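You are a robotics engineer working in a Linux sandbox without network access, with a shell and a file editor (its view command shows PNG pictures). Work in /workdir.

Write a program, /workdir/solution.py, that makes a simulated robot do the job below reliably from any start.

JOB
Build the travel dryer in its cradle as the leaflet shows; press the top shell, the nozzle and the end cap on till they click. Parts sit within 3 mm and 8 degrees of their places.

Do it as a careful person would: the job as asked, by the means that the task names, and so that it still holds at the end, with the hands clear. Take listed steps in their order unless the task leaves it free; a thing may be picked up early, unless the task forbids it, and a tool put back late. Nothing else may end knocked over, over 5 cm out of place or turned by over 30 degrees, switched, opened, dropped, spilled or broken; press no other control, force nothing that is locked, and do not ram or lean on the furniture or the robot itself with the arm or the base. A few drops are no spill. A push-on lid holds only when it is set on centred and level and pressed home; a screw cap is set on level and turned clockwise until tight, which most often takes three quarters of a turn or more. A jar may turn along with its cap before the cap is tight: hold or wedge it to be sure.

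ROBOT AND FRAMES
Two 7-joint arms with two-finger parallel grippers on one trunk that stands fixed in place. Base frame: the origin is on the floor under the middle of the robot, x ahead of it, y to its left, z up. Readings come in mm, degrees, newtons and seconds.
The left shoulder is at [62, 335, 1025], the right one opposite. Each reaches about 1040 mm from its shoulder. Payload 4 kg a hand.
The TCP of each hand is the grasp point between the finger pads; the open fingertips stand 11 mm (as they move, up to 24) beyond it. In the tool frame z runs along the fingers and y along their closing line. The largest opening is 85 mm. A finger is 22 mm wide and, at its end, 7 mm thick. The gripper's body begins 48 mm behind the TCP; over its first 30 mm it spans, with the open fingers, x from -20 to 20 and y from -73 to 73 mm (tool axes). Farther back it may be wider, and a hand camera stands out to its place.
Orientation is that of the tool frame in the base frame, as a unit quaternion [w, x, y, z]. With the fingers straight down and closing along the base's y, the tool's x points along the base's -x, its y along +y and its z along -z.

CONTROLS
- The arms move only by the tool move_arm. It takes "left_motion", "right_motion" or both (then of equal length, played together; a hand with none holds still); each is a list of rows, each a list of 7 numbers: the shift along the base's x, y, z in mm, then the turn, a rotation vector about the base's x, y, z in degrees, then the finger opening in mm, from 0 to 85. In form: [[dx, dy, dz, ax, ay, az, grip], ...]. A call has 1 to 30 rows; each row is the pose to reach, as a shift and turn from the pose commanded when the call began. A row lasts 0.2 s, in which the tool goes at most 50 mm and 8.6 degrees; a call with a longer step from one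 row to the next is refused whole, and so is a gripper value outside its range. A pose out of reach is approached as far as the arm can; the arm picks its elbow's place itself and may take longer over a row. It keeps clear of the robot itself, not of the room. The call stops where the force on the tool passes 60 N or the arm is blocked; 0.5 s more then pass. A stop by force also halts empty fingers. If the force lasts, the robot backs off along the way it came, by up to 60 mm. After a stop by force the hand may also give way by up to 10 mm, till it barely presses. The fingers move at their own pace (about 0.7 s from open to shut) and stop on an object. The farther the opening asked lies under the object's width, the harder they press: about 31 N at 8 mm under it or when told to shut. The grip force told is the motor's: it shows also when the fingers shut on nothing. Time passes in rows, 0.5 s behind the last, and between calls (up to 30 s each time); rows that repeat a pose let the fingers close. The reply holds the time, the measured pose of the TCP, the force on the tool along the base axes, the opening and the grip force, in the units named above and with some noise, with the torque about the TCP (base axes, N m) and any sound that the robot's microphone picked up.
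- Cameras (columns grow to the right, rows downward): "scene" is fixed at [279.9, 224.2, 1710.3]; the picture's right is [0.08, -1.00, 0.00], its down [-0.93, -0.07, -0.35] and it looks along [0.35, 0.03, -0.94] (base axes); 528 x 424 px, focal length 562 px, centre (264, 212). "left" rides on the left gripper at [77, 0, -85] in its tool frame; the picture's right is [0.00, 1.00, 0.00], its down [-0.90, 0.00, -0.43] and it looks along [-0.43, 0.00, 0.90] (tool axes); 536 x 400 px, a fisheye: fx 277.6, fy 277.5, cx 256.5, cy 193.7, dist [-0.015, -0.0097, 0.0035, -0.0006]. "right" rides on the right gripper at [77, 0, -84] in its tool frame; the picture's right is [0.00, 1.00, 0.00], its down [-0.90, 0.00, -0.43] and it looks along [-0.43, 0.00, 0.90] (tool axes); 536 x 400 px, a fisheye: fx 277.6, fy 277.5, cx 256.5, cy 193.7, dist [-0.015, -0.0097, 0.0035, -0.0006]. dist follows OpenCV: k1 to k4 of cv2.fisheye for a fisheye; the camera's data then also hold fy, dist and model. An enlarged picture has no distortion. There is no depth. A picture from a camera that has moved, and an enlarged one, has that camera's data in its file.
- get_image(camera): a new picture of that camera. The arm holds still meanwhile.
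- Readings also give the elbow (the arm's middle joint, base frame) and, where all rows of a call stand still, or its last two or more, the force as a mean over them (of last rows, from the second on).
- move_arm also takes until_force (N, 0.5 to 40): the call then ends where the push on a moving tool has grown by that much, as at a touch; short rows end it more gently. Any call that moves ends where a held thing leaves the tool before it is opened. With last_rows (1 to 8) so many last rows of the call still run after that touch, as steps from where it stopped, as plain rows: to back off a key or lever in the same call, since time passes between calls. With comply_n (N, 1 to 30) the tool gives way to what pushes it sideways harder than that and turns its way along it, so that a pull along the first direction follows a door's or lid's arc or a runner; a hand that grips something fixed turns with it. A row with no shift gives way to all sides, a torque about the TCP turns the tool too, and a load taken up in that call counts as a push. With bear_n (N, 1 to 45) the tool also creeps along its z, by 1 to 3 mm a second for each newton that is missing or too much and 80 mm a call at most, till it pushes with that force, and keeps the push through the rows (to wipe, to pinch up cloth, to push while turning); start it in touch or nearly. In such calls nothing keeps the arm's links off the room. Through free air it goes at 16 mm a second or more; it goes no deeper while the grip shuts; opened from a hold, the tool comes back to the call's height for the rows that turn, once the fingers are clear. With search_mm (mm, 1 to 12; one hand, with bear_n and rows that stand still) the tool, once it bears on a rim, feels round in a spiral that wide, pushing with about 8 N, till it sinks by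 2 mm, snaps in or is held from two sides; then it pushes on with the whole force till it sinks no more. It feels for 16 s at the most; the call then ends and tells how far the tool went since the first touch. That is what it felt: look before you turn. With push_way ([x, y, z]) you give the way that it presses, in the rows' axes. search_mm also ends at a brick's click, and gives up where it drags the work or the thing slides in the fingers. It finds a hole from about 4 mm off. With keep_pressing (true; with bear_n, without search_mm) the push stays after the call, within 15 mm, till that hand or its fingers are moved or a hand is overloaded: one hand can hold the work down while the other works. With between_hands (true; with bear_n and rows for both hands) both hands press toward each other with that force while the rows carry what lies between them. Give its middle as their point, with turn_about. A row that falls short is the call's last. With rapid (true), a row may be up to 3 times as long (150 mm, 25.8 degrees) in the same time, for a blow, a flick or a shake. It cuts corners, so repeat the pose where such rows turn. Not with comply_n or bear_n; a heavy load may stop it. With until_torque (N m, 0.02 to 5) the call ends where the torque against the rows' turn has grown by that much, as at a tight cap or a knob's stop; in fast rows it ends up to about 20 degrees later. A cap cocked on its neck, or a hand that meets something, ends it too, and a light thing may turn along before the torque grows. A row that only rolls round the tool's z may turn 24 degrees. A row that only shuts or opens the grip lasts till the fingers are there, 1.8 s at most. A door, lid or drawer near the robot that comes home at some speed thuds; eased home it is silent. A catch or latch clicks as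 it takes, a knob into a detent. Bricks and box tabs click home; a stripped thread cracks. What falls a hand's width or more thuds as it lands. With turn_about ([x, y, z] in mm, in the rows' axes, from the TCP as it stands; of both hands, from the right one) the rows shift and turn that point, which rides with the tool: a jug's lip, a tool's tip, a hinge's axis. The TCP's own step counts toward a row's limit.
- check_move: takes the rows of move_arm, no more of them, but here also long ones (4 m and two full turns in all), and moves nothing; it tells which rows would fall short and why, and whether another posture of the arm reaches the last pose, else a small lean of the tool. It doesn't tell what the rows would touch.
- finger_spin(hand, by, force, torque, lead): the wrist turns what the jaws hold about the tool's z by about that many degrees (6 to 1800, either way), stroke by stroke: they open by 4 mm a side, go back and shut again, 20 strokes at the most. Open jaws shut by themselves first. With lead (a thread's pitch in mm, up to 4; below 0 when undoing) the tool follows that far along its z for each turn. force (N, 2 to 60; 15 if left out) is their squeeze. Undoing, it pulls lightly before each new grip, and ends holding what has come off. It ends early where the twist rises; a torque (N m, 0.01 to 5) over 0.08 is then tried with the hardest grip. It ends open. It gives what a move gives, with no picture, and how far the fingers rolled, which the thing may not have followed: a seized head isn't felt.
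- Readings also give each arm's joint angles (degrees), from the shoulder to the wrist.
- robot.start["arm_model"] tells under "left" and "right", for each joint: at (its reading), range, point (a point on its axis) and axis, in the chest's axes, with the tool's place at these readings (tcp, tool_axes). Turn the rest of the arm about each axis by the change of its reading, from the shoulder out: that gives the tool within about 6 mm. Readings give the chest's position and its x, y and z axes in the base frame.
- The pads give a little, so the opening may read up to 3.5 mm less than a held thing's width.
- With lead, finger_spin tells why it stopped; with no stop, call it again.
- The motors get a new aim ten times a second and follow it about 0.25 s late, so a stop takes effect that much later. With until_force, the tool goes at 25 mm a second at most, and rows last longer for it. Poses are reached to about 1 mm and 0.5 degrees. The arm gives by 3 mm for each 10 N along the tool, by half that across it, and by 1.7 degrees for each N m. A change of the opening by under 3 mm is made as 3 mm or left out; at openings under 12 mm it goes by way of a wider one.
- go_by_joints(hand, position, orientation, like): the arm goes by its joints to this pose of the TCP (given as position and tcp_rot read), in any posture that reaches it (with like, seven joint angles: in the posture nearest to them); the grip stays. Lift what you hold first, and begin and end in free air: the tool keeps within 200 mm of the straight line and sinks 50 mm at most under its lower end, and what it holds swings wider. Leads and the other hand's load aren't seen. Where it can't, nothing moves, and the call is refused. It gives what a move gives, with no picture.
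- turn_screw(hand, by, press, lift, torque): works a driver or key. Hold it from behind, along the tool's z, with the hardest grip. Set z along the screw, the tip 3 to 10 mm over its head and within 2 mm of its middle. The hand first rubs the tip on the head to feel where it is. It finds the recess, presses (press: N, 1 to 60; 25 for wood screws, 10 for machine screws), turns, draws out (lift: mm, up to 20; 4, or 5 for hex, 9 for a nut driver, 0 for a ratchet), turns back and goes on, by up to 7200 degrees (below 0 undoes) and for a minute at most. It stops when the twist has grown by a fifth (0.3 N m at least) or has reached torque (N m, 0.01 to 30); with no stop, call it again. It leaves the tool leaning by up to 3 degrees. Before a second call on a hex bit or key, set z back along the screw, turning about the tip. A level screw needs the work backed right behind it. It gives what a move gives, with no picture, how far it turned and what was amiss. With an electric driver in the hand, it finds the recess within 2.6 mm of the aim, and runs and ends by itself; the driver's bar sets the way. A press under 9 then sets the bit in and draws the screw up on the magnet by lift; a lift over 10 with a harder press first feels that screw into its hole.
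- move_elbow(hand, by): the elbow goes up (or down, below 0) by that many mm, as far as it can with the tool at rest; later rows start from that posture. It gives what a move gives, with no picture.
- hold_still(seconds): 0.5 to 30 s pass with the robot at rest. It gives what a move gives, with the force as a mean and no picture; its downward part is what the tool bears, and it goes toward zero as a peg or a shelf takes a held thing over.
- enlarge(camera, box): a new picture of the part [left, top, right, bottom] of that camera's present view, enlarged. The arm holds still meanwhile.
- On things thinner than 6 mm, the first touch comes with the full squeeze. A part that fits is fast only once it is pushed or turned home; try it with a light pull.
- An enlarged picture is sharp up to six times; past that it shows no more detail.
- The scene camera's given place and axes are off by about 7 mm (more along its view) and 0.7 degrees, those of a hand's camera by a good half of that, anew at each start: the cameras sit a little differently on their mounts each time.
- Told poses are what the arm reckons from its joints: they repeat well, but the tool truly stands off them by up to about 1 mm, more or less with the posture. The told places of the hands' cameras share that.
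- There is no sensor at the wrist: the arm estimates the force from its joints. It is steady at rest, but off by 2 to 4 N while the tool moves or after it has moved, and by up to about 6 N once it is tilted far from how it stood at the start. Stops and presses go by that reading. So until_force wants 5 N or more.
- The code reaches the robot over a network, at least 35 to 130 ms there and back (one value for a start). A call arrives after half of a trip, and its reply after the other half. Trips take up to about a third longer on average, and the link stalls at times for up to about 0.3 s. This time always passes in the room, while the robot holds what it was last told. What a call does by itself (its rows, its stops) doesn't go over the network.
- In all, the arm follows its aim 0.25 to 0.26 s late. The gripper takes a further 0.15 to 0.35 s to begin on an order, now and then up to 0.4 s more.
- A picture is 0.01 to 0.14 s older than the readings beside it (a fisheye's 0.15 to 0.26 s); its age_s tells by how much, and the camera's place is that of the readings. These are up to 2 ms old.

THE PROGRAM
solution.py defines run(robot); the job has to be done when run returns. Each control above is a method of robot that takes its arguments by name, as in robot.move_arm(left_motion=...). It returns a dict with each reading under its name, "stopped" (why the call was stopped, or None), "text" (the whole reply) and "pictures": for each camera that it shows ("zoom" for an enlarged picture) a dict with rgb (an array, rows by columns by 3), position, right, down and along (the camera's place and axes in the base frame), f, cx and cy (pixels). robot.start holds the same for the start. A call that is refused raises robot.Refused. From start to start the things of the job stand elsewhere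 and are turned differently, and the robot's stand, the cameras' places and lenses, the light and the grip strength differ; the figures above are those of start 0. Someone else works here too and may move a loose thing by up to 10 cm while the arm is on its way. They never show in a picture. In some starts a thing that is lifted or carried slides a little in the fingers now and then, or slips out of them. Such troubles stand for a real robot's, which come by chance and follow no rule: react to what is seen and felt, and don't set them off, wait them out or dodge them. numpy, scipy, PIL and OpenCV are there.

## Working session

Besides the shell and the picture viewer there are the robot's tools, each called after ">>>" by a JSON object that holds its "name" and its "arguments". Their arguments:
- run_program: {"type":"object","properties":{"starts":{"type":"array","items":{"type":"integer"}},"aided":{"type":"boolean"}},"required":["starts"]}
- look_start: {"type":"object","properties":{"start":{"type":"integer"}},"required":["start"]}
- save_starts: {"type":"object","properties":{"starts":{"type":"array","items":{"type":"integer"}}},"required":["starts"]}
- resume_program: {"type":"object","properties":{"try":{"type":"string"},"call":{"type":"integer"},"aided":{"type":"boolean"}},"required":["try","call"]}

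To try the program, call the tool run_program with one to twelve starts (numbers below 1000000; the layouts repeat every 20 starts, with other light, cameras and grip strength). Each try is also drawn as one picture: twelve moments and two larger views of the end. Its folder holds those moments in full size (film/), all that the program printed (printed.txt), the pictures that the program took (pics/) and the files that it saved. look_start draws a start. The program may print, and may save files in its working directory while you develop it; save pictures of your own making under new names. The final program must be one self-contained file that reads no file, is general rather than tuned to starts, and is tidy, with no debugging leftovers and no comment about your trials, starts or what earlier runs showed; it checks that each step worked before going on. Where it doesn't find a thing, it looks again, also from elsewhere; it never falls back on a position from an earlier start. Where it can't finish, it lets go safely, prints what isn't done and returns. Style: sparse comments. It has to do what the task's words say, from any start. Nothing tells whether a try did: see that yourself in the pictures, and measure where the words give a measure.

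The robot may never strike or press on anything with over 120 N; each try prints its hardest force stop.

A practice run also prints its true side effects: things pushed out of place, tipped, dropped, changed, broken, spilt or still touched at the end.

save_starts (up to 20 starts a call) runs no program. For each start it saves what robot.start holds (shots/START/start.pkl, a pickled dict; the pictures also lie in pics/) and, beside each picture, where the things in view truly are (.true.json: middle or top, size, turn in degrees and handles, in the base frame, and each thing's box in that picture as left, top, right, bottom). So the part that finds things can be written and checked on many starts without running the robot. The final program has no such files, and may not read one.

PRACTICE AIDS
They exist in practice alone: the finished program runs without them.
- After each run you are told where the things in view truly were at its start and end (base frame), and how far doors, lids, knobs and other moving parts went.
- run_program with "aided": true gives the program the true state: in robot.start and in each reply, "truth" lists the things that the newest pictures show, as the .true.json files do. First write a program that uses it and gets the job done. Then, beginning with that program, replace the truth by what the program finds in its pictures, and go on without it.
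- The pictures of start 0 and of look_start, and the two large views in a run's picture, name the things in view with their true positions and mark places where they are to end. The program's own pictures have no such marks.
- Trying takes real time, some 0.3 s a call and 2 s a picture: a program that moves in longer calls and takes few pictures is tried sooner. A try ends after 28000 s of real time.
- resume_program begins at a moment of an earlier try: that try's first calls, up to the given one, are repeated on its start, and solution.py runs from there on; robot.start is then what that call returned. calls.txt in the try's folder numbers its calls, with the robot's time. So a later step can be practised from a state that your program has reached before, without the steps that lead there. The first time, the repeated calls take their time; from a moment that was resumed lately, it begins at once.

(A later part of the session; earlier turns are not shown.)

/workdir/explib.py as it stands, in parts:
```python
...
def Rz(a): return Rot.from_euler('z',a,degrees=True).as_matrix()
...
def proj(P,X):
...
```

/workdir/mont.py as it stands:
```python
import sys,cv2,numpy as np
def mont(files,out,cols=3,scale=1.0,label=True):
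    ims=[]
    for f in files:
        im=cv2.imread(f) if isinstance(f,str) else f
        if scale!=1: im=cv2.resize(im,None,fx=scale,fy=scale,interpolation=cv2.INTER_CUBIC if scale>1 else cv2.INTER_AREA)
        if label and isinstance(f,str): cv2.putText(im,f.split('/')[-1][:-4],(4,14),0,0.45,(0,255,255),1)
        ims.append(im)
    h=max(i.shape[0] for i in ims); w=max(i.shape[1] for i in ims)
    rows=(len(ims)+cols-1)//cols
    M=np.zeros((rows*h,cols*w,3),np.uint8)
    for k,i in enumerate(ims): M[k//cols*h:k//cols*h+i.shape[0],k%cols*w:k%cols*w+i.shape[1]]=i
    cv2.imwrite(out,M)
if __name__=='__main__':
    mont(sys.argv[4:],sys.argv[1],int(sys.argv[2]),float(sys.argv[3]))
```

```bash
cd /workdir; D=$(ls -d runs/* | tail -1); echo $D; ls $D | grep -c png; cat $D/printed.txt | cut -c1-200; python3 - <<E
import pickle,glob
from explib import *
for f in sorted(glob.glob('$D/f*.pkl')):
    P=pickle.load(open(f,'rb')); p,R=P['tool']
    C=np.stack([P['right'],P['down'],P['along']],1)
    Cn=np.array([[0,1,0],[-0.9026,0,-0.4305],[-0.4305,0,0.9026]]).T
    Rt=C@Cn.T
    print(f[-7:-4],p,(Rt.T@(P['position']-p)).round(2),Rot.from_matrix(R.T@Rt).as_rotvec(degrees=True).round(2),P['joints'])
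E
```

```text
runs/005_start3
111
left go [700.  98. 880.] at [690.9 110.9 880.6] dR [-0.11  0.23 -8.14] F [0.5, -0.3, 0.8] w 85.3 0.0 stop None [] t 113.2 4.3
left go [690.  70. 880.] at [680.7  83.3 880.7] dR [-0.08  0.24 -8.11] F [-0.1, 0.6, 2.7] w 85.3 0.1 stop None [] t 118.1 2.7
left go [690.  70. 880.] at [680.3  83.7 880.6] dR [ 0.34  0.   -8.15] F [1.0, -0.5, 1.2] w 85.3 0.0 stop None [] t 123.0 2.6
left go [690. 130. 880.] at [679.8 143.4 881.1] dR [ 0.   -0.16 -8.44] F [1.1, 1.0, 1.5] w 85.3 0.1 stop None [] t 125.9 2.9
left go [690. 130. 880.] at [680.3 143.5 880.1] dR [-0.11  0.11 -8.02] F [2.3, 1.6, 0.6] w 85.3 0.1 stop None [] t 130.7 2.2
left go [690. 130. 880.] at [680.5 143.2 880.6] dR [-0.16  0.16 -8.03] F [1.6, -1.5, 1.3] w 85.3 0.0 stop None [] t 133.6 2.4
left go [640. 180. 830.] at [630.1 193.1 830. ] dR [ 0.   -0.23 -8.02] F [-0.7, -0.5, 1.0] w 85.3 0.0 stop None [] t 136.6 2.8
left go [640. 180. 830.] at [630.2 193.  830.3] dR [ 0.   -0.23 -8.15] F [-0.6, -0.9, 0.9] w 85.3 0.1 stop None [] t 139.0 0.6
left go [640. 180. 830.] at [630.2 193.  830.3] dR [ 0.   -0.23 -8.15] F [-0.7, -0.7, 1.1] w 60.3 0.0 stop None [] t 141.2 0.9
left go [640. 180. 830.] at [630.2 193.  830.3] dR [ 0.   -0.23 -8.15] F [-0.6, -0.9, 1.1] w 40.3 0.1 stop None [] t 143.5 0.8
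left go [640. 180. 830.] at [630.2 193.  830.3] dR [ 0.   -0.23 -8.15] F [-0.4, -0.7, 1.0] w 20.3 0.2 stop None [] t 145.8 0.9
left go [640. 180. 830.] at [630.2 193.  830.3] dR [ 0.   -0.23 -8.15] F [-0.4, -0.9, 1.0] w 4.7 0.0 stop None [] t 148.3 1.0
f00 [ 689.7  293.9 1001. ] [ 76.44  -1.12 -83.86] [-0.03  0.07  0.01] [11.0, 49.2, 24.5, 40.6, -18.3, 92.6, -175.3]
f01 [620.4 200.7 949.9] [ 76.32  -0.88 -83.97] [0.   0.06 0.02] [31.6, 43.5, 38.9, 66.7, -26.2, 78.0, -175.4]
f02 [620.6 380.6 950.2] [ 76.26  -1.   -83.84] [0.06 0.09 0.02] [14.4, 41.9, 39.1, 69.9, -25.7, 76.5, -156.8]
f03 [739.9 293.4 860.5] [ 76.43  -1.19 -83.78] [-0.01  0.06  0.04] [13.0, 63.5, 35.7, 39.2, -31.7, 83.3, -171.1]
f04 [660.  293.5 850.2] [ 76.22  -1.14 -83.77] [-0.02  0.06  0.02] [20.3, 52.5, 36.2, 68.1, -30.3, 68.4, -164.1]
f05 [780.1 292.3 860.1] [ 76.5   -0.93 -84.13] [0.1  0.14 0.04] [17.2, 57.8, 35.8, 55.8, -34.7, 59.8, -165.5]
f06 [690.3 293.  900.4] [ 75.98  -0.48 -83.88] [0.04 0.07 0.07] [14.2, 52.4, 27.7, 54.3, -22.2, 77.7, -126.5]
f07 [690.3 269.9 859.8] [ 76.06   0.25 -84.16] [ 0.1   0.03 -0.01] [12.7, 53.7, 17.7, 57.0, -15.0, 71.3, -86.9]
f08 [690.7 292.6 900.2] [ 76.28   0.89 -84.22] [ 0.04 -0.12  0.19] [6.7, 50.9, 8.3, 54.0, -6.5, 75.4, -45.0]
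f09 [659.8 292.6 860. ] [ 77.32   0.68 -84.27] [ 0.05 -0.05  0.05] [2.6, 48.8, -2.0, 66.2, 2.0, 65.1, -4.9]
f10 [690.  292.8 900.4] [ 77.93   0.15 -84.16] [-0.02  0.04  0.04] [-1.6, 51.6, -12.3, 53.7, 10.0, 75.4, 36.3]
f11 [689.9 310.  860.6] [ 77.76  -0.45 -83.74] [-0.06 -0.02  0.08] [-7.0, 54.8, -21.5, 57.0, 18.6, 71.1, 78.0]
f12 [690.1 292.4 900.5] [ 77.34   0.91 -84.07] [-0.07 -0.09  0.11] [2.5, 51.0, -1.8, 53.7, 1.4, 75.2, -4.1]
f13 [689.9 293.1 900.3] [ 75.97   0.68 -84.34] [ 0.15 -0.02  0.03] [10.4, 51.3, 17.7, 54.3, -14.2, 76.1, -85.6]
f14 [690.3 459.4 860.1] [ 76.3   -0.85 -84.02] [0.03 0.02 0.04] [1.7, 57.5, 35.4, 53.9, -30.2, 76.3, -152.6]
f15 [600.  460.6 859.7] [ 76.19  -1.11 -84.12] [0.02 0.02 0.02] [5.8, 46.5, 36.3, 79.2, -28.6, 63.7, -145.0]
f16 [640.3 430.3 860.5] [ 75.84   0.35 -84.19] [ 0.13 -0.    0.12] [-2.5, 47.3, 14.8, 70.1, -11.8, 64.1, -72.1]
f17 [640.2 490.  860.4] [ 77.96  -0.51 -83.97] [-0.03  0.09  0.11] [-28.7, 52.3, -28.8, 65.1, 24.1, 68.2, 90.8]
f18 [790.  490.1 850.6] [ 76.39  -1.19 -83.83] [0.02 0.11 0.13] [-4.2, 62.0, 30.2, 45.3, -34.4, 64.5, -151.9]
f19 [609.9 219.6 830.5] [ 76.48  -0.92 -83.73] [0.05 0.06 0.05] [30.3, 49.3, 35.8, 79.7, -30.5, 60.7, -169.2]
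f20 [590.3 199.8 830.1] [ 76.21   0.25 -83.99] [-0.01  0.02  0.09] [21.4, 44.5, 13.7, 82.5, -11.9, 54.5, -94.6]
f21 [590.1 250.  830.6] [ 77.79  -0.62 -83.71] [-0.05 -0.01  0.06] [-9.0, 47.4, -31.3, 84.0, 27.5, 56.2, 60.4]
f22 [690.8 111.  880.7] [ 76.55  -0.85 -83.47] [-0.04  0.04  0.05] [32.2, 61.9, 44.6, 42.8, -38.6, 85.6, -175.5]
f23 [680.5  83.1 880.4] [ 76.39   0.56 -83.78] [ 0.03  0.04 -0.01] [30.4, 59.7, 28.8, 42.2, -24.9, 82.5, -93.4]
f24 [679.8 143.3 880.6] [ 77.55  -0.99 -83.92] [-0.15 -0.    0.09] [15.4, 54.7, -3.4, 49.9, 3.0, 75.5, 80.1]
f25 [630.2 193.  830.3] [ 75.97  -0.69 -83.9 ] [0.   0.08 0.16] [37.2, 56.1, 50.1, 73.7, -43.0, 69.0, -157.0]
```

```bash
cd /workdir; cat > ba.py <<'E'
import pickle,glob,sys,numpy as np,cv2
from explib import *
from scipy.optimize import least_squares
D=sys.argv[1]
def rays(P,uv):
    x=(uv[:,0]-P['cx'])/P['f']; y=(uv[:,1]-P['cy'])/P.get('fy',P['f'])
    if P.get('model')=='fisheye':
        td=np.hypot(x,y); th=td.copy(); k=P['dist']
        for _ in range(8): th=td/(1+k[0]*th**2+k[1]*th**4+k[2]*th**6+k[3]*th**8)
        s=np.sin(th)/np.maximum(td,1e-9); return np.stack([x*s,y*s,np.cos(th)],1)
    d=np.stack([x,y,np.ones_like(x)],1); return d/np.linalg.norm(d,axis=1)[:,None]
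files=sorted(glob.glob(D+'/f*.pkl')+glob.glob(D+'/z*.pkl'))
Ps=[pickle.load(open(f,'rb')) for f in files]
pose=[int(f.split('/')[-1][1:3]) for f in files]
sift=cv2.SIFT_create(contrastThreshold=0.02)
F=[]
for P in Ps:
    g=cv2.cvtColor(P['rgb'],cv2.COLOR_RGB2GRAY)
    k,d=sift.detectAndCompute(g,None)
    k=[a for a in k]; uv=np.array([a.pt for a in k])+0.5-0.25
    sz=np.array([a.size for a in k])
    r=rays(P,uv); ok=(sz<9)&(r[:,2]>0.6)
    F.append((r[ok],d[ok],P['f']))
C=[np.stack([P['right'],P['down'],P['along']],1) for P in Ps]; O=[P['position'] for P in Ps]
M=[]; bf=cv2.BFMatcher()
for i in range(len(Ps)):
    for j in range(i):
        if pose[i]==pose[j] or len(F[i][0])<5 or len(F[j][0])<5: continue
        m=[a for a,b in bf.knnMatch(F[i][1],F[j][1],k=2) if a.distance<0.7*b.distance]
        if len(m)<4: continue
        a=F[i][0][[x.queryIdx for x in m]]; b=F[j][0][[x.trainIdx for x in m]]
        A=a@C[i].T; B=b@C[j].T; n=np.cross(A,B); nn=np.linalg.norm(n,axis=1); w=O[j]-O[i]
        dist=np.abs(n@w)/nn; t=np.einsum('ij,ij->i',np.cross(w,B),n)/nn**2; X=O[i]+A*t[:,None]
        ok=(dist<12)&(nn>0.15)&(t>90)&(t<500)&(X[:,2]>725)&(X[:,2]<900)&(X[:,0]>480)
        for k in np.where(ok)[0]: M.append((i,j,*a[k],*b[k],X[k,2]))
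M=np.array(M); print(len(M))
I=M[:,0].astype(int);J=M[:,1].astype(int);a=M[:,2:5];b=M[:,5:8]; C=np.array(C);O=np.array(O); pose=np.array(pose); f=np.array([P['f'] for P in Ps]); npose=pose.max()+1
def res(x,full=False):
    dR=Rot.from_rotvec(x[:3],degrees=True).as_matrix(); O2=O+C@x[3:6]; C2=C@dR
    if len(x)>6:
        e=x[6:].reshape(-1,6); O2=O2+e[pose,:3]; C2=Rot.from_rotvec(e[pose,3:],degrees=True).as_matrix()@C2
    A=np.einsum('nij,nj->ni',C2[I],a);B=np.einsum('nij,nj->ni',C2[J],b)
    n=np.cross(A,B); nn=np.linalg.norm(n,axis=1); w=O2[J]-O2[I]
    d=np.einsum('ij,ij->i',n,w)/nn; t=np.einsum('ij,ij->i',np.cross(w,B),n)/nn**2; u=np.einsum('ij,ij->i',np.cross(w,A),n)/nn**2
    s=np.hypot(t/f[I],u/f[J])*0.35
    if full: return d,O2[I]+A*t[:,None]
    r=d/s
    if len(x)>6: r=np.r_[r,(e/[.3,.3,.3,.04,.04,.04]).ravel()]
    return r
x=np.zeros(6)
for sc in [20,5,1.5]: x=least_squares(res,x,loss='cauchy',f_scale=sc).x
d,X=res(x,True); print(x.round(3),np.median(abs(d)),np.median(abs(res(x))))
x2=least_squares(res,np.r_[x,np.zeros(6*npose)],loss='cauchy',f_scale=1.5,max_nfev=15).x
d,X=res(x2,True); print(x2[:6].round(3),np.median(abs(d)),np.median(abs(res(x2)[:len(d)])))
e=x2[6:].reshape(-1,6); print(e.std(0).round(3))
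h,ed=np.histogram(X[abs(d)<.3,2],np.arange(734,746,.5)); print(list(zip(ed,h.tolist()))[4:20])
pickle.dump(x2,open(D+'/cal.pk','wb'))
E
time python3 ba.py runs/005_start3 | sed 's/np.float64//g'
```

```text
8585
[-0.041 -0.267  0.256  0.817 -4.896  4.718] 0.5428584008137277 1.8305213406871501
[ 0.021 -0.246  0.23   0.738 -4.446  4.512] 0.40214748075382856 1.1931624265184855
[0.143 0.105 0.19  0.016 0.022 0.034]
[((736.0), 1), ((736.5), 4), ((737.0), 4), ((737.5), 10), ((738.0), 17), ((738.5), 44), ((739.0), 113), ((739.5), 77), ((740.0), 22), ((740.5), 11), ((741.0), 6), ((741.5), 8), ((742.0), 18), ((742.5), 8), ((743.0), 8), ((743.5), 12)]
real	0m19.637s
user	0m28.581s
sys	0m1.897s
```

```bash
cd /workdir; cat >> explib.py <<'E'
def rays(P,uv):
    x=(uv[...,0]-P['cx'])/P['f']; y=(uv[...,1]-P['cy'])/P.get('fy',P['f'])
    if P.get('model')=='fisheye':
        td=np.hypot(x,y); th=td.copy(); k=P['dist']
        for _ in range(8): th=td/(1+k[0]*th**2+k[1]*th**4+k[2]*th**6+k[3]*th**8)
        s=np.sin(th)/np.maximum(td,1e-9); return np.stack([x*s,y*s,np.cos(th)],-1)
    d=np.stack([x,y,np.ones_like(x)],-1); return d/np.linalg.norm(d,axis=-1)[...,None]
def axes(P): return np.stack([P['right'],P['down'],P['along']],1)
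E
python3 - <<'E'
import pickle,glob,numpy as np,cv2
from explib import *
D='runs/005_start3'
for f in sorted(glob.glob(D+'/z*.pkl'))[::4]:
    Z=pickle.load(open(f,'rb')); P=pickle.load(open(D+'/f'+f.split('/')[-1][1:3]+'.pkl','rb'))
    h,w=Z['rgb'].shape[:2]
    uv=np.stack(np.meshgrid(np.arange(w)+.5,np.arange(h)+.5),-1)
    X=P['position']+rays(Z,uv)@axes(P).T
    m=(proj(P,X)-.5).astype(np.float32)
    A=cv2.remap(P['rgb'],m[...,0],m[...,1],cv2.INTER_CUBIC).mean(2).astype(np.float32)
    k=Z['f']/P['f']
    B=cv2.GaussianBlur(Z['rgb'].mean(2).astype(np.float32),(0,0),0.6*k)
    W=np.array([[1,0,0],[0,1,0]],np.float32)
    mask=np.zeros(A.shape,np.uint8); mask[20:-20,20:-20]=1
    try:
        cc,W=cv2.findTransformECC(B,A,W,cv2.MOTION_AFFINE,(3,50,1e-6),mask,3)
        c=np.array([w/2,h/2,1]); print(f[-14:],(h,w),round(k,2),'cc',round(cc,3),'shift(fisheye px)',((W@c-c[:2])/k).round(2),'scale',W[0,0].round(4),W[1,1].round(4))
    except Exception as e: print(f,'fail')
E
```

```text
/z00_shell.pkl (536, 536) 2.79 cc 0.981 shift(fisheye px) [-0.21 -0.14] scale 0.9992 0.998
rt3/z03_h1.pkl (536, 536) 3.68 cc 0.991 shift(fisheye px) [-0.09 -0.02] scale 0.9943 0.9982
/z03_shell.pkl (536, 536) 1.17 cc 0.595 shift(fisheye px) [-0.08  3.54] scale 0.9972 0.9697
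/z05_front.pkl (536, 536) 3.25 cc 0.988 shift(fisheye px) [-0.11 -0.04] scale 1.0035 0.9993
/z06_shell.pkl (536, 536) 1.83 cc 0.988 shift(fisheye px) [-0.15 -0.21] scale 1.0 0.9993
t3/z07_mid.pkl (536, 536) 3.86 cc 0.967 shift(fisheye px) [-0.21  0.13] scale 1.0014 1.0004
/z09_front.pkl (536, 536) 2.83 cc 0.881 shift(fisheye px) [-1.15  5.57] scale 0.9998 0.9169
3/z09_rear.pkl (536, 536) 2.84 cc 0.845 shift(fisheye px) [0.37 4.5 ] scale 0.997 0.9037
rt3/z11_h1.pkl (536, 536) 4.45 cc 0.963 shift(fisheye px) [ 0.01 -0.08] scale 1.0037 0.9996
/z11_shell.pkl (536, 536) 1.31 cc 0.994 shift(fisheye px) [-0.06 -0.17] scale 0.9996 1.0
z14_nozzle.pkl (536, 536) 2.9 cc 0.874 shift(fisheye px) [-0.06  2.72] scale 1.0234 0.7738
z15_nozzle.pkl (536, 536) 3.99 cc 0.994 shift(fisheye px) [-0.1 -0.2] scale 0.9964 0.998
z16_heater.pkl (536, 536) 3.83 cc 0.988 shift(fisheye px) [ 0.04 -0.01] scale 1.0043 1.0045
z17_grille.pkl (536, 536) 3.85 cc 0.966 shift(fisheye px) [-0.65  0.23] scale 0.9893 0.9954
z17_screen.pkl (536, 536) 5.27 cc 0.989 shift(fisheye px) [-0.27 -0.01] scale 1.0017 0.988
/z19_inlet.pkl (536, 536) 4.37 cc 0.993 shift(fisheye px) [-0.18 -0.33] scale 1.0 1.0102
z20_switch.pkl (536, 536) 5.43 cc 0.988 shift(fisheye px) [-0.24  0.39] scale 1.0022 0.9819
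3/z22_capa.pkl (536, 536) 3.34 cc 0.962 shift(fisheye px) [0.26 0.19] scale 0.9992 1.0
3/z23_capa.pkl (536, 536) 5.05 cc 0.994 shift(fisheye px) [-0.4   0.12] scale 0.9943 0.9933
t3/z24_top.pkl (536, 536) 1.3 cc 0.592 shift(fisheye px) [12.35 29.17] scale 1.0068 0.8346
```

```bash
cd /workdir; cat > rect.py <<'E'
import pickle,glob,numpy as np,cv2
from explib import *
def load(name,D='runs/005_start3',cal=None):
    P=pickle.load(open(f'{D}/{name}.pkl','rb'))
    x=pickle.load(open('runs/005_start3/cal.pk','rb')) if cal is None else cal
    C=axes(P); P['position']=P['position']+C@x[3:6]; C=C@Rot.from_rotvec(x[:3],degrees=True).as_matrix()
    P['right'],P['down'],P['along']=C.T
    return P
def rect(P,o,u,v,ur,vr,s=8,grid=5,gamma=0.7):
    a=np.arange(ur[0],ur[1],1/s)+.5/s; b=np.arange(vr[0],vr[1],1/s)+.5/s
    X=np.array(o,float)+a[None,:,None]*np.array(u,float)+b[:,None,None]*np.array(v,float)
    m=(proj(P,X)-.5).astype(np.float32)
    im=cv2.remap(P['rgb'][...,::-1].copy(),m[...,0],m[...,1],cv2.INTER_CUBIC)
    im=(255*(im/255.)**gamma).astype(np.uint8)
    if grid:
        for t in range(int(np.ceil(ur[0]/grid))*grid,int(ur[1])+1,grid):
            for q in range(int(np.ceil(vr[0]/grid))*grid,int(vr[1])+1,grid):
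                cv2.circle(im,(int((t-ur[0])*s),int((q-vr[0])*s)),1,(0,255,0) if t%10==0 and q%10==0 else (255,255,0),-1)
            if t%10==0: cv2.putText(im,str(t),(int((t-ur[0])*s)-10,12),0,.4,(0,255,255),1)
        for q in range(int(np.ceil(vr[0]/10))*10,int(vr[1])+1,10): cv2.putText(im,str(q),(0,int((q-vr[0])*s)+4),0,.4,(0,255,255),1)
    return im
E
python3 - <<'E'
from rect import *
from mont import mont
ims=[]
for n in ['z03_rear','z03_mid','z03_front','z05_rear','z05_mid','z05_front']:
    P=load(n); y={'rear':335,'mid':293,'front':248}[n[4:]]
    ims.append(rect(P,[0,0,786],[0,1,0],[1,0,0],(y-33,y+33),(708,778),8))
    print(P['position'])
mont([ims[2],ims[1],ims[0],ims[5],ims[4],ims[3]],'v/a.png')
E
```

```text
[661.336479   293.14427139 938.21187436]
[661.33602784 293.14427139 938.21231893]
[661.33602784 293.14427139 938.21231893]
[683.95556376 292.34334926 915.18243106]
[683.95556376 292.34334926 915.18243106]
[683.95563753 292.34334926 915.18243106]
```

View /workdir/v/a.png

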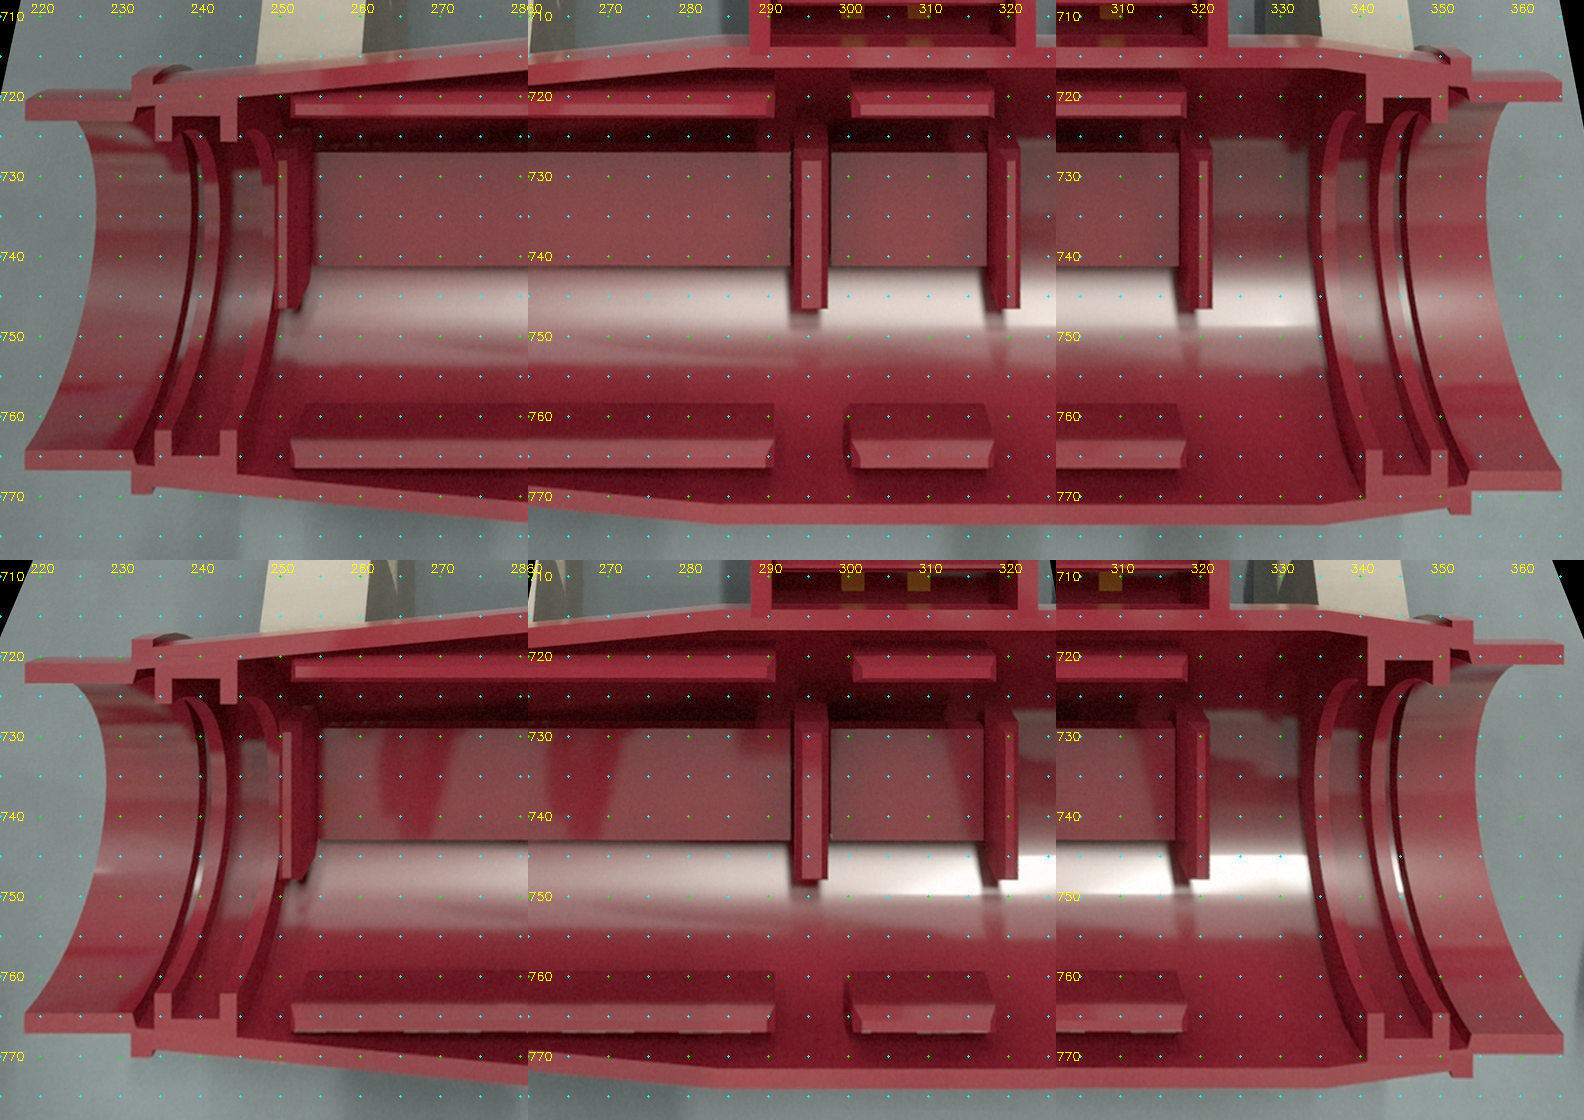

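```bash
cd /workdir; python3 - <<'E'
from rect import *
from mont import mont
ims=[]
for n in ['z04_h2','z07_h2','z11_h2','z04_h1','z07_h1','z11_h1']:
    P=load(n); x={'h1':690,'h2':635}[n[4:]]
    ims.append(rect(P,[0,0,785.3],[0,1,0],[1,0,0],(280,332),(x-31,x+31),10))
    print(P['position'])
mont(ims,'v/a.png')
E
```

```text
[581.63670227 293.24518032 928.01247306]
[691.63214273 348.0721273  938.01339763]
[689.46195912 230.04105515 938.3096799 ]
[581.63670227 293.24518032 928.01247306]
[691.63214273 347.97205354 938.01339763]
[689.46195912 230.04105515 938.3096799 ]
```

View /workdir/v/a.png

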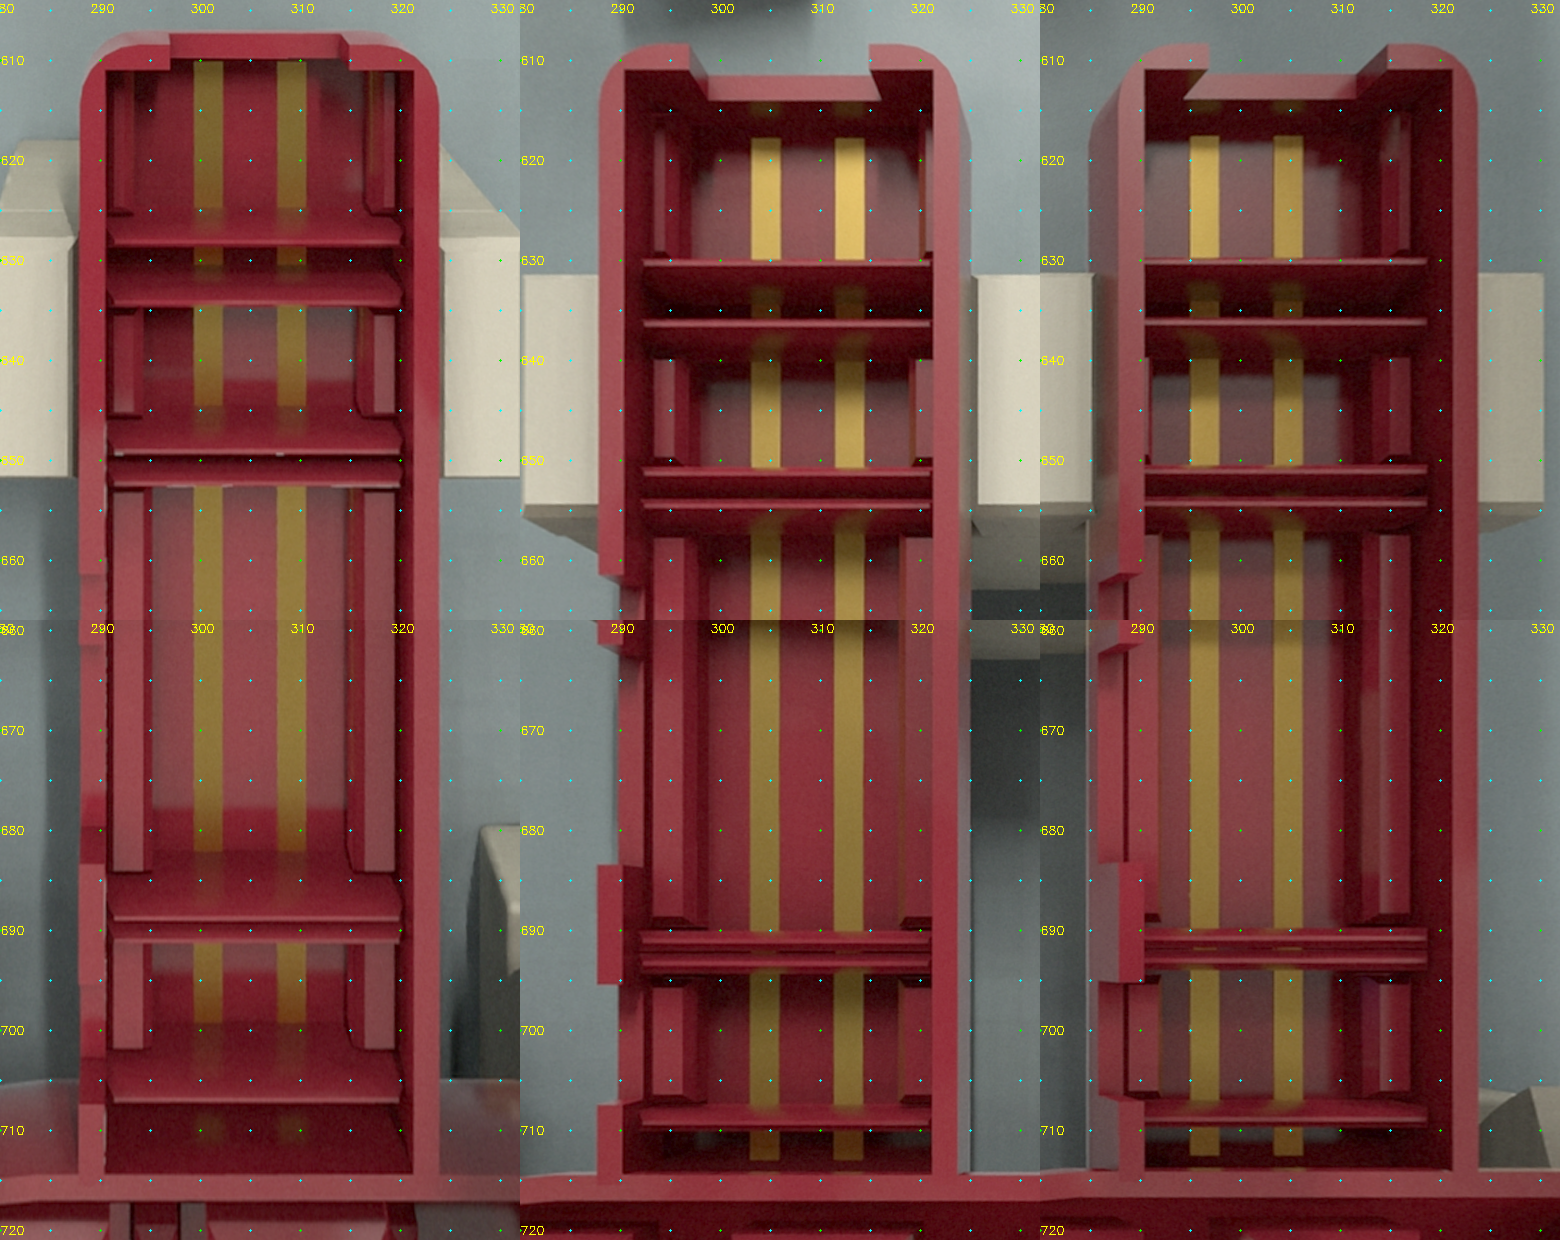

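```bash
cd /workdir; D=runs/005_start3; python3 mont.py v/a.png 4 0.73 $D/z19_*.png $D/z22_capa.png $D/z20_*.png $D/z23_capa.png $D/z21_*.png $D/z18_motor.png $D/z18_heater.png $D/z16_heater.png $D/z17_heater.png $D/z17_motor.png;  python3 mont.py v/b.png 4 0.73 $D/z14_grille.png $D/z14_screen.png $D/z15_nozzle.png $D/z15_cap.png $D/z16_grille.png $D/z16_screen.png $D/z16_nozzle.png $D/z16_cap.png $D/z17_grille.png $D/z17_screen.png $D/z17_nozzle.png $D/z17_cap.png $D/z22_top.png $D/z23_top.png $D/z24_topb.png $D/g40.png
```

```text
(no output)
```

View /workdir/v/a.png

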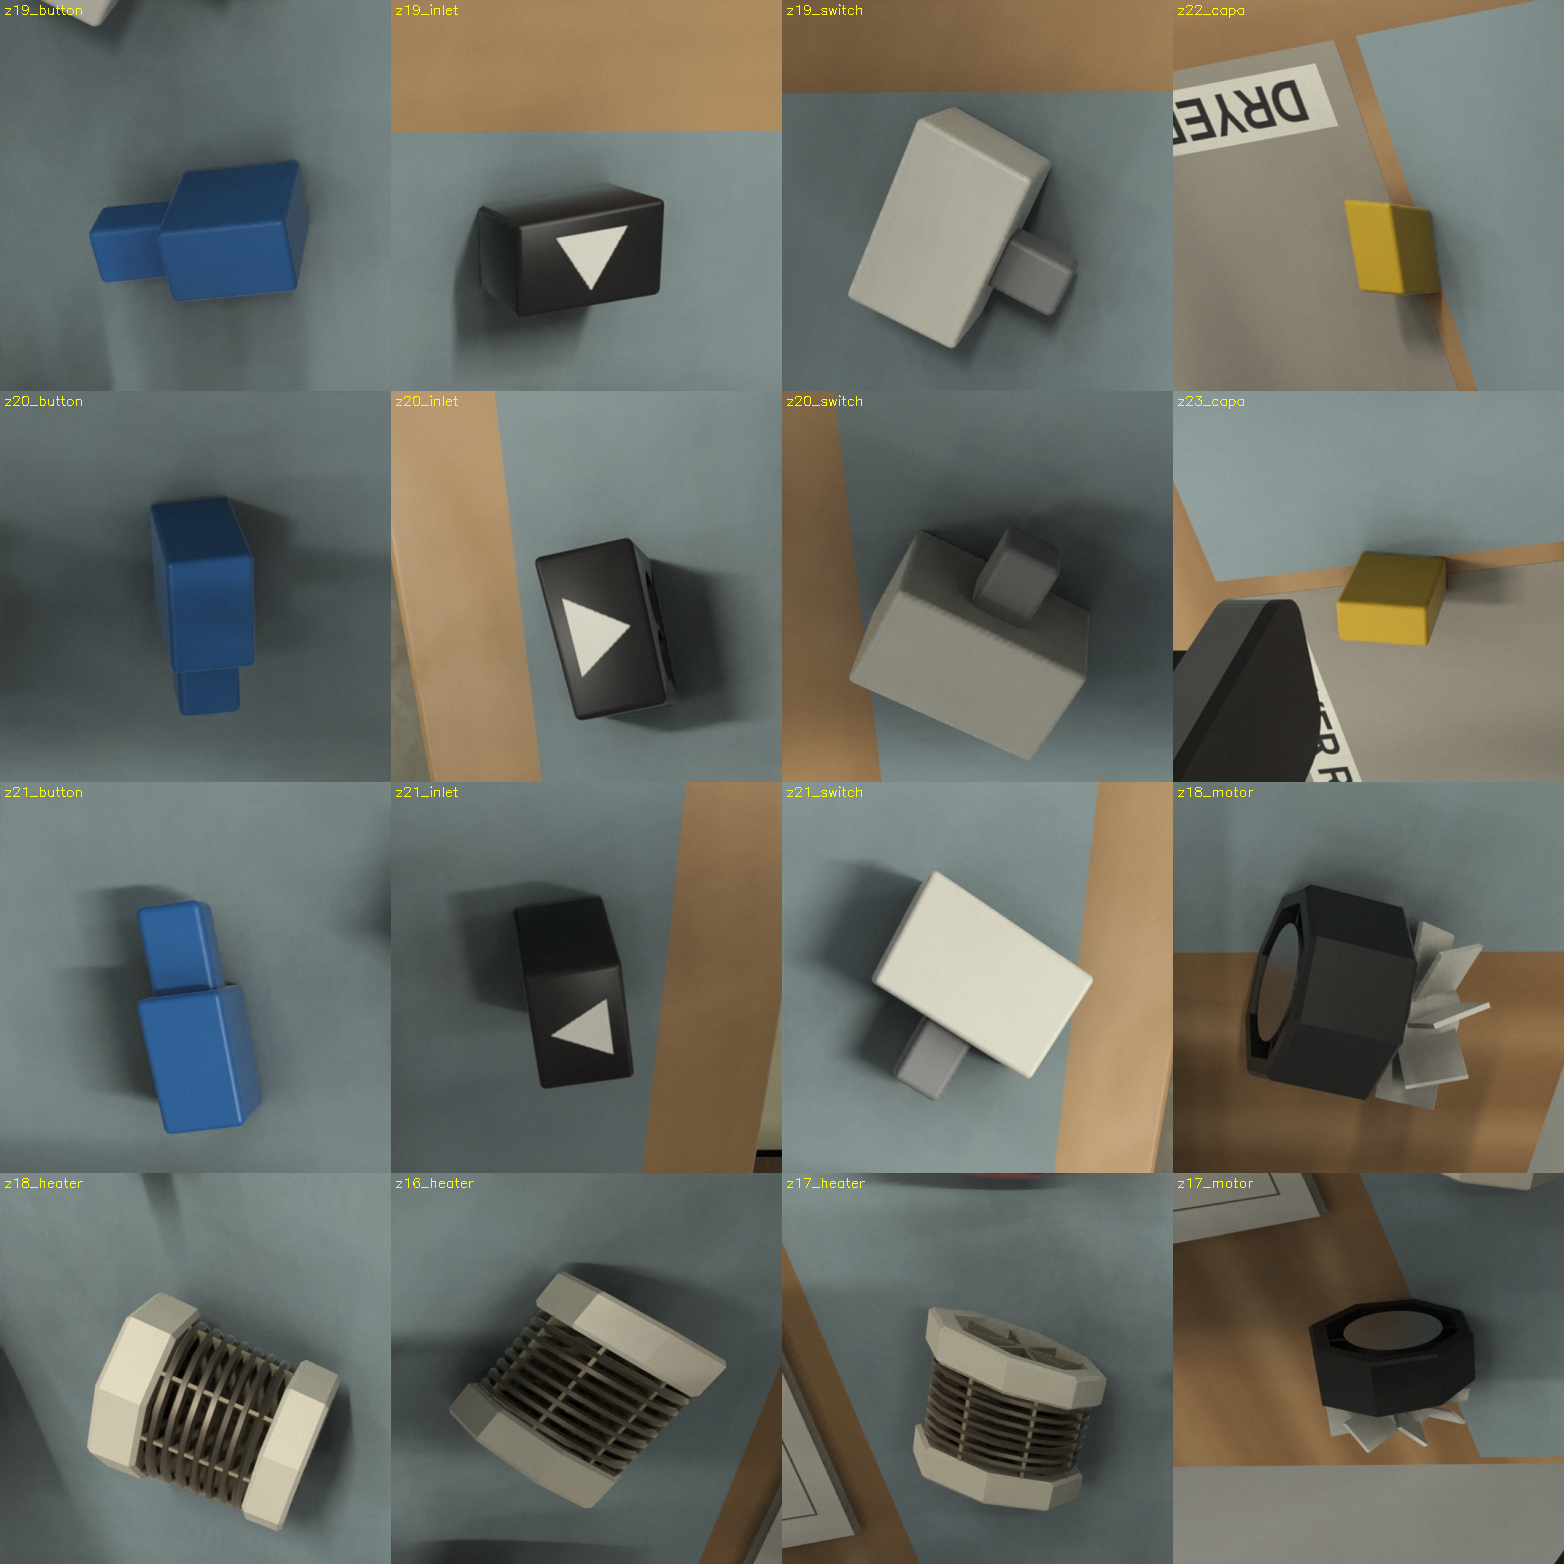

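View /workdir/v/b.png

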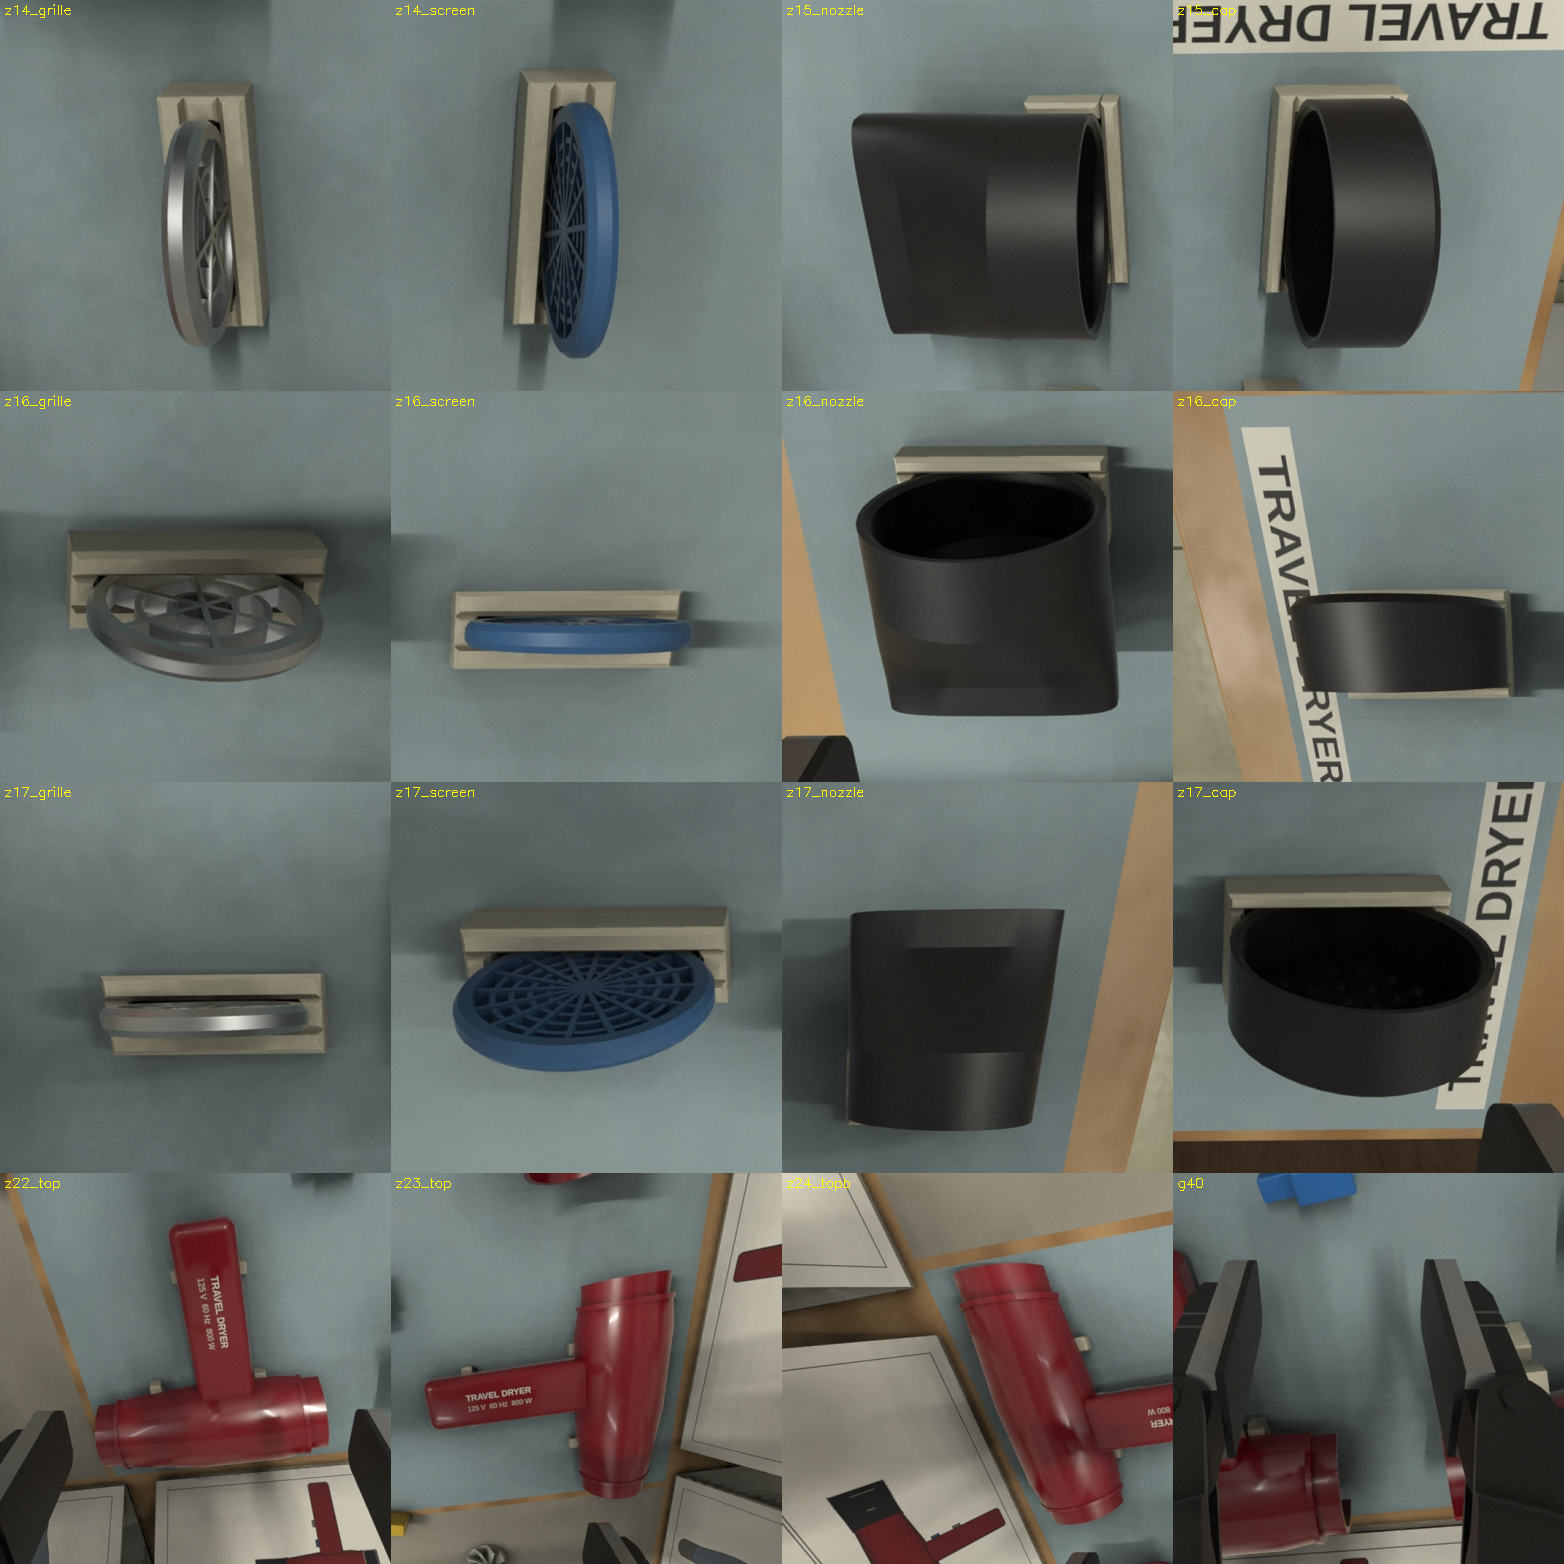

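```bash
cd /workdir; python3 - <<'E'
from rect import *
from mont import mont
ims=[]
def top(n,c,az,z,h=26,s=7.5):
    P=load(n); u=Rz(az)@[1,0,0]; v=Rz(az)@[0,-1,0]
    im=rect(P,[c[0],c[1],z],u,v,(-h,h),(-h,h),s*26/h,gamma=.6)
    e=P['position']-[c[0],c[1],z]
    cv2.putText(im,f"{n} z{z} eye {e@u:.0f},{e@v:.0f},{e[2]:.0f}",(10,380),0,.45,(255,255,255),1); ims.append(im)
top('z19_button',(624.2,180.8),-84,760.3); top('z21_button',(624.2,180.8),-84,760.3)
top('z19_switch',(569.2,177.8),60,760.3); top('z20_switch',(569.2,177.8),60,760.3)
top('z19_inlet',(562.2,286.8),100,760.3); top('z22_capa',(594.2,9.8),-13,760.3)
top('z18_heater',(766.2,423.8),62,779.3,30); top('z16_heater',(766.2,423.8),62,779.3,30)
top('z18_motor',(831.2,519.8),73,779.3,30); top('z17_motor',(831.2,519.8),73,779.3,30)
top('z15_nozzle',(597,408.8),90,765.5,36); top('z16_cap',(596,509.8),90,768,36)
mont(ims,'v/a.png',4)
E
```

```text
(no output)
```

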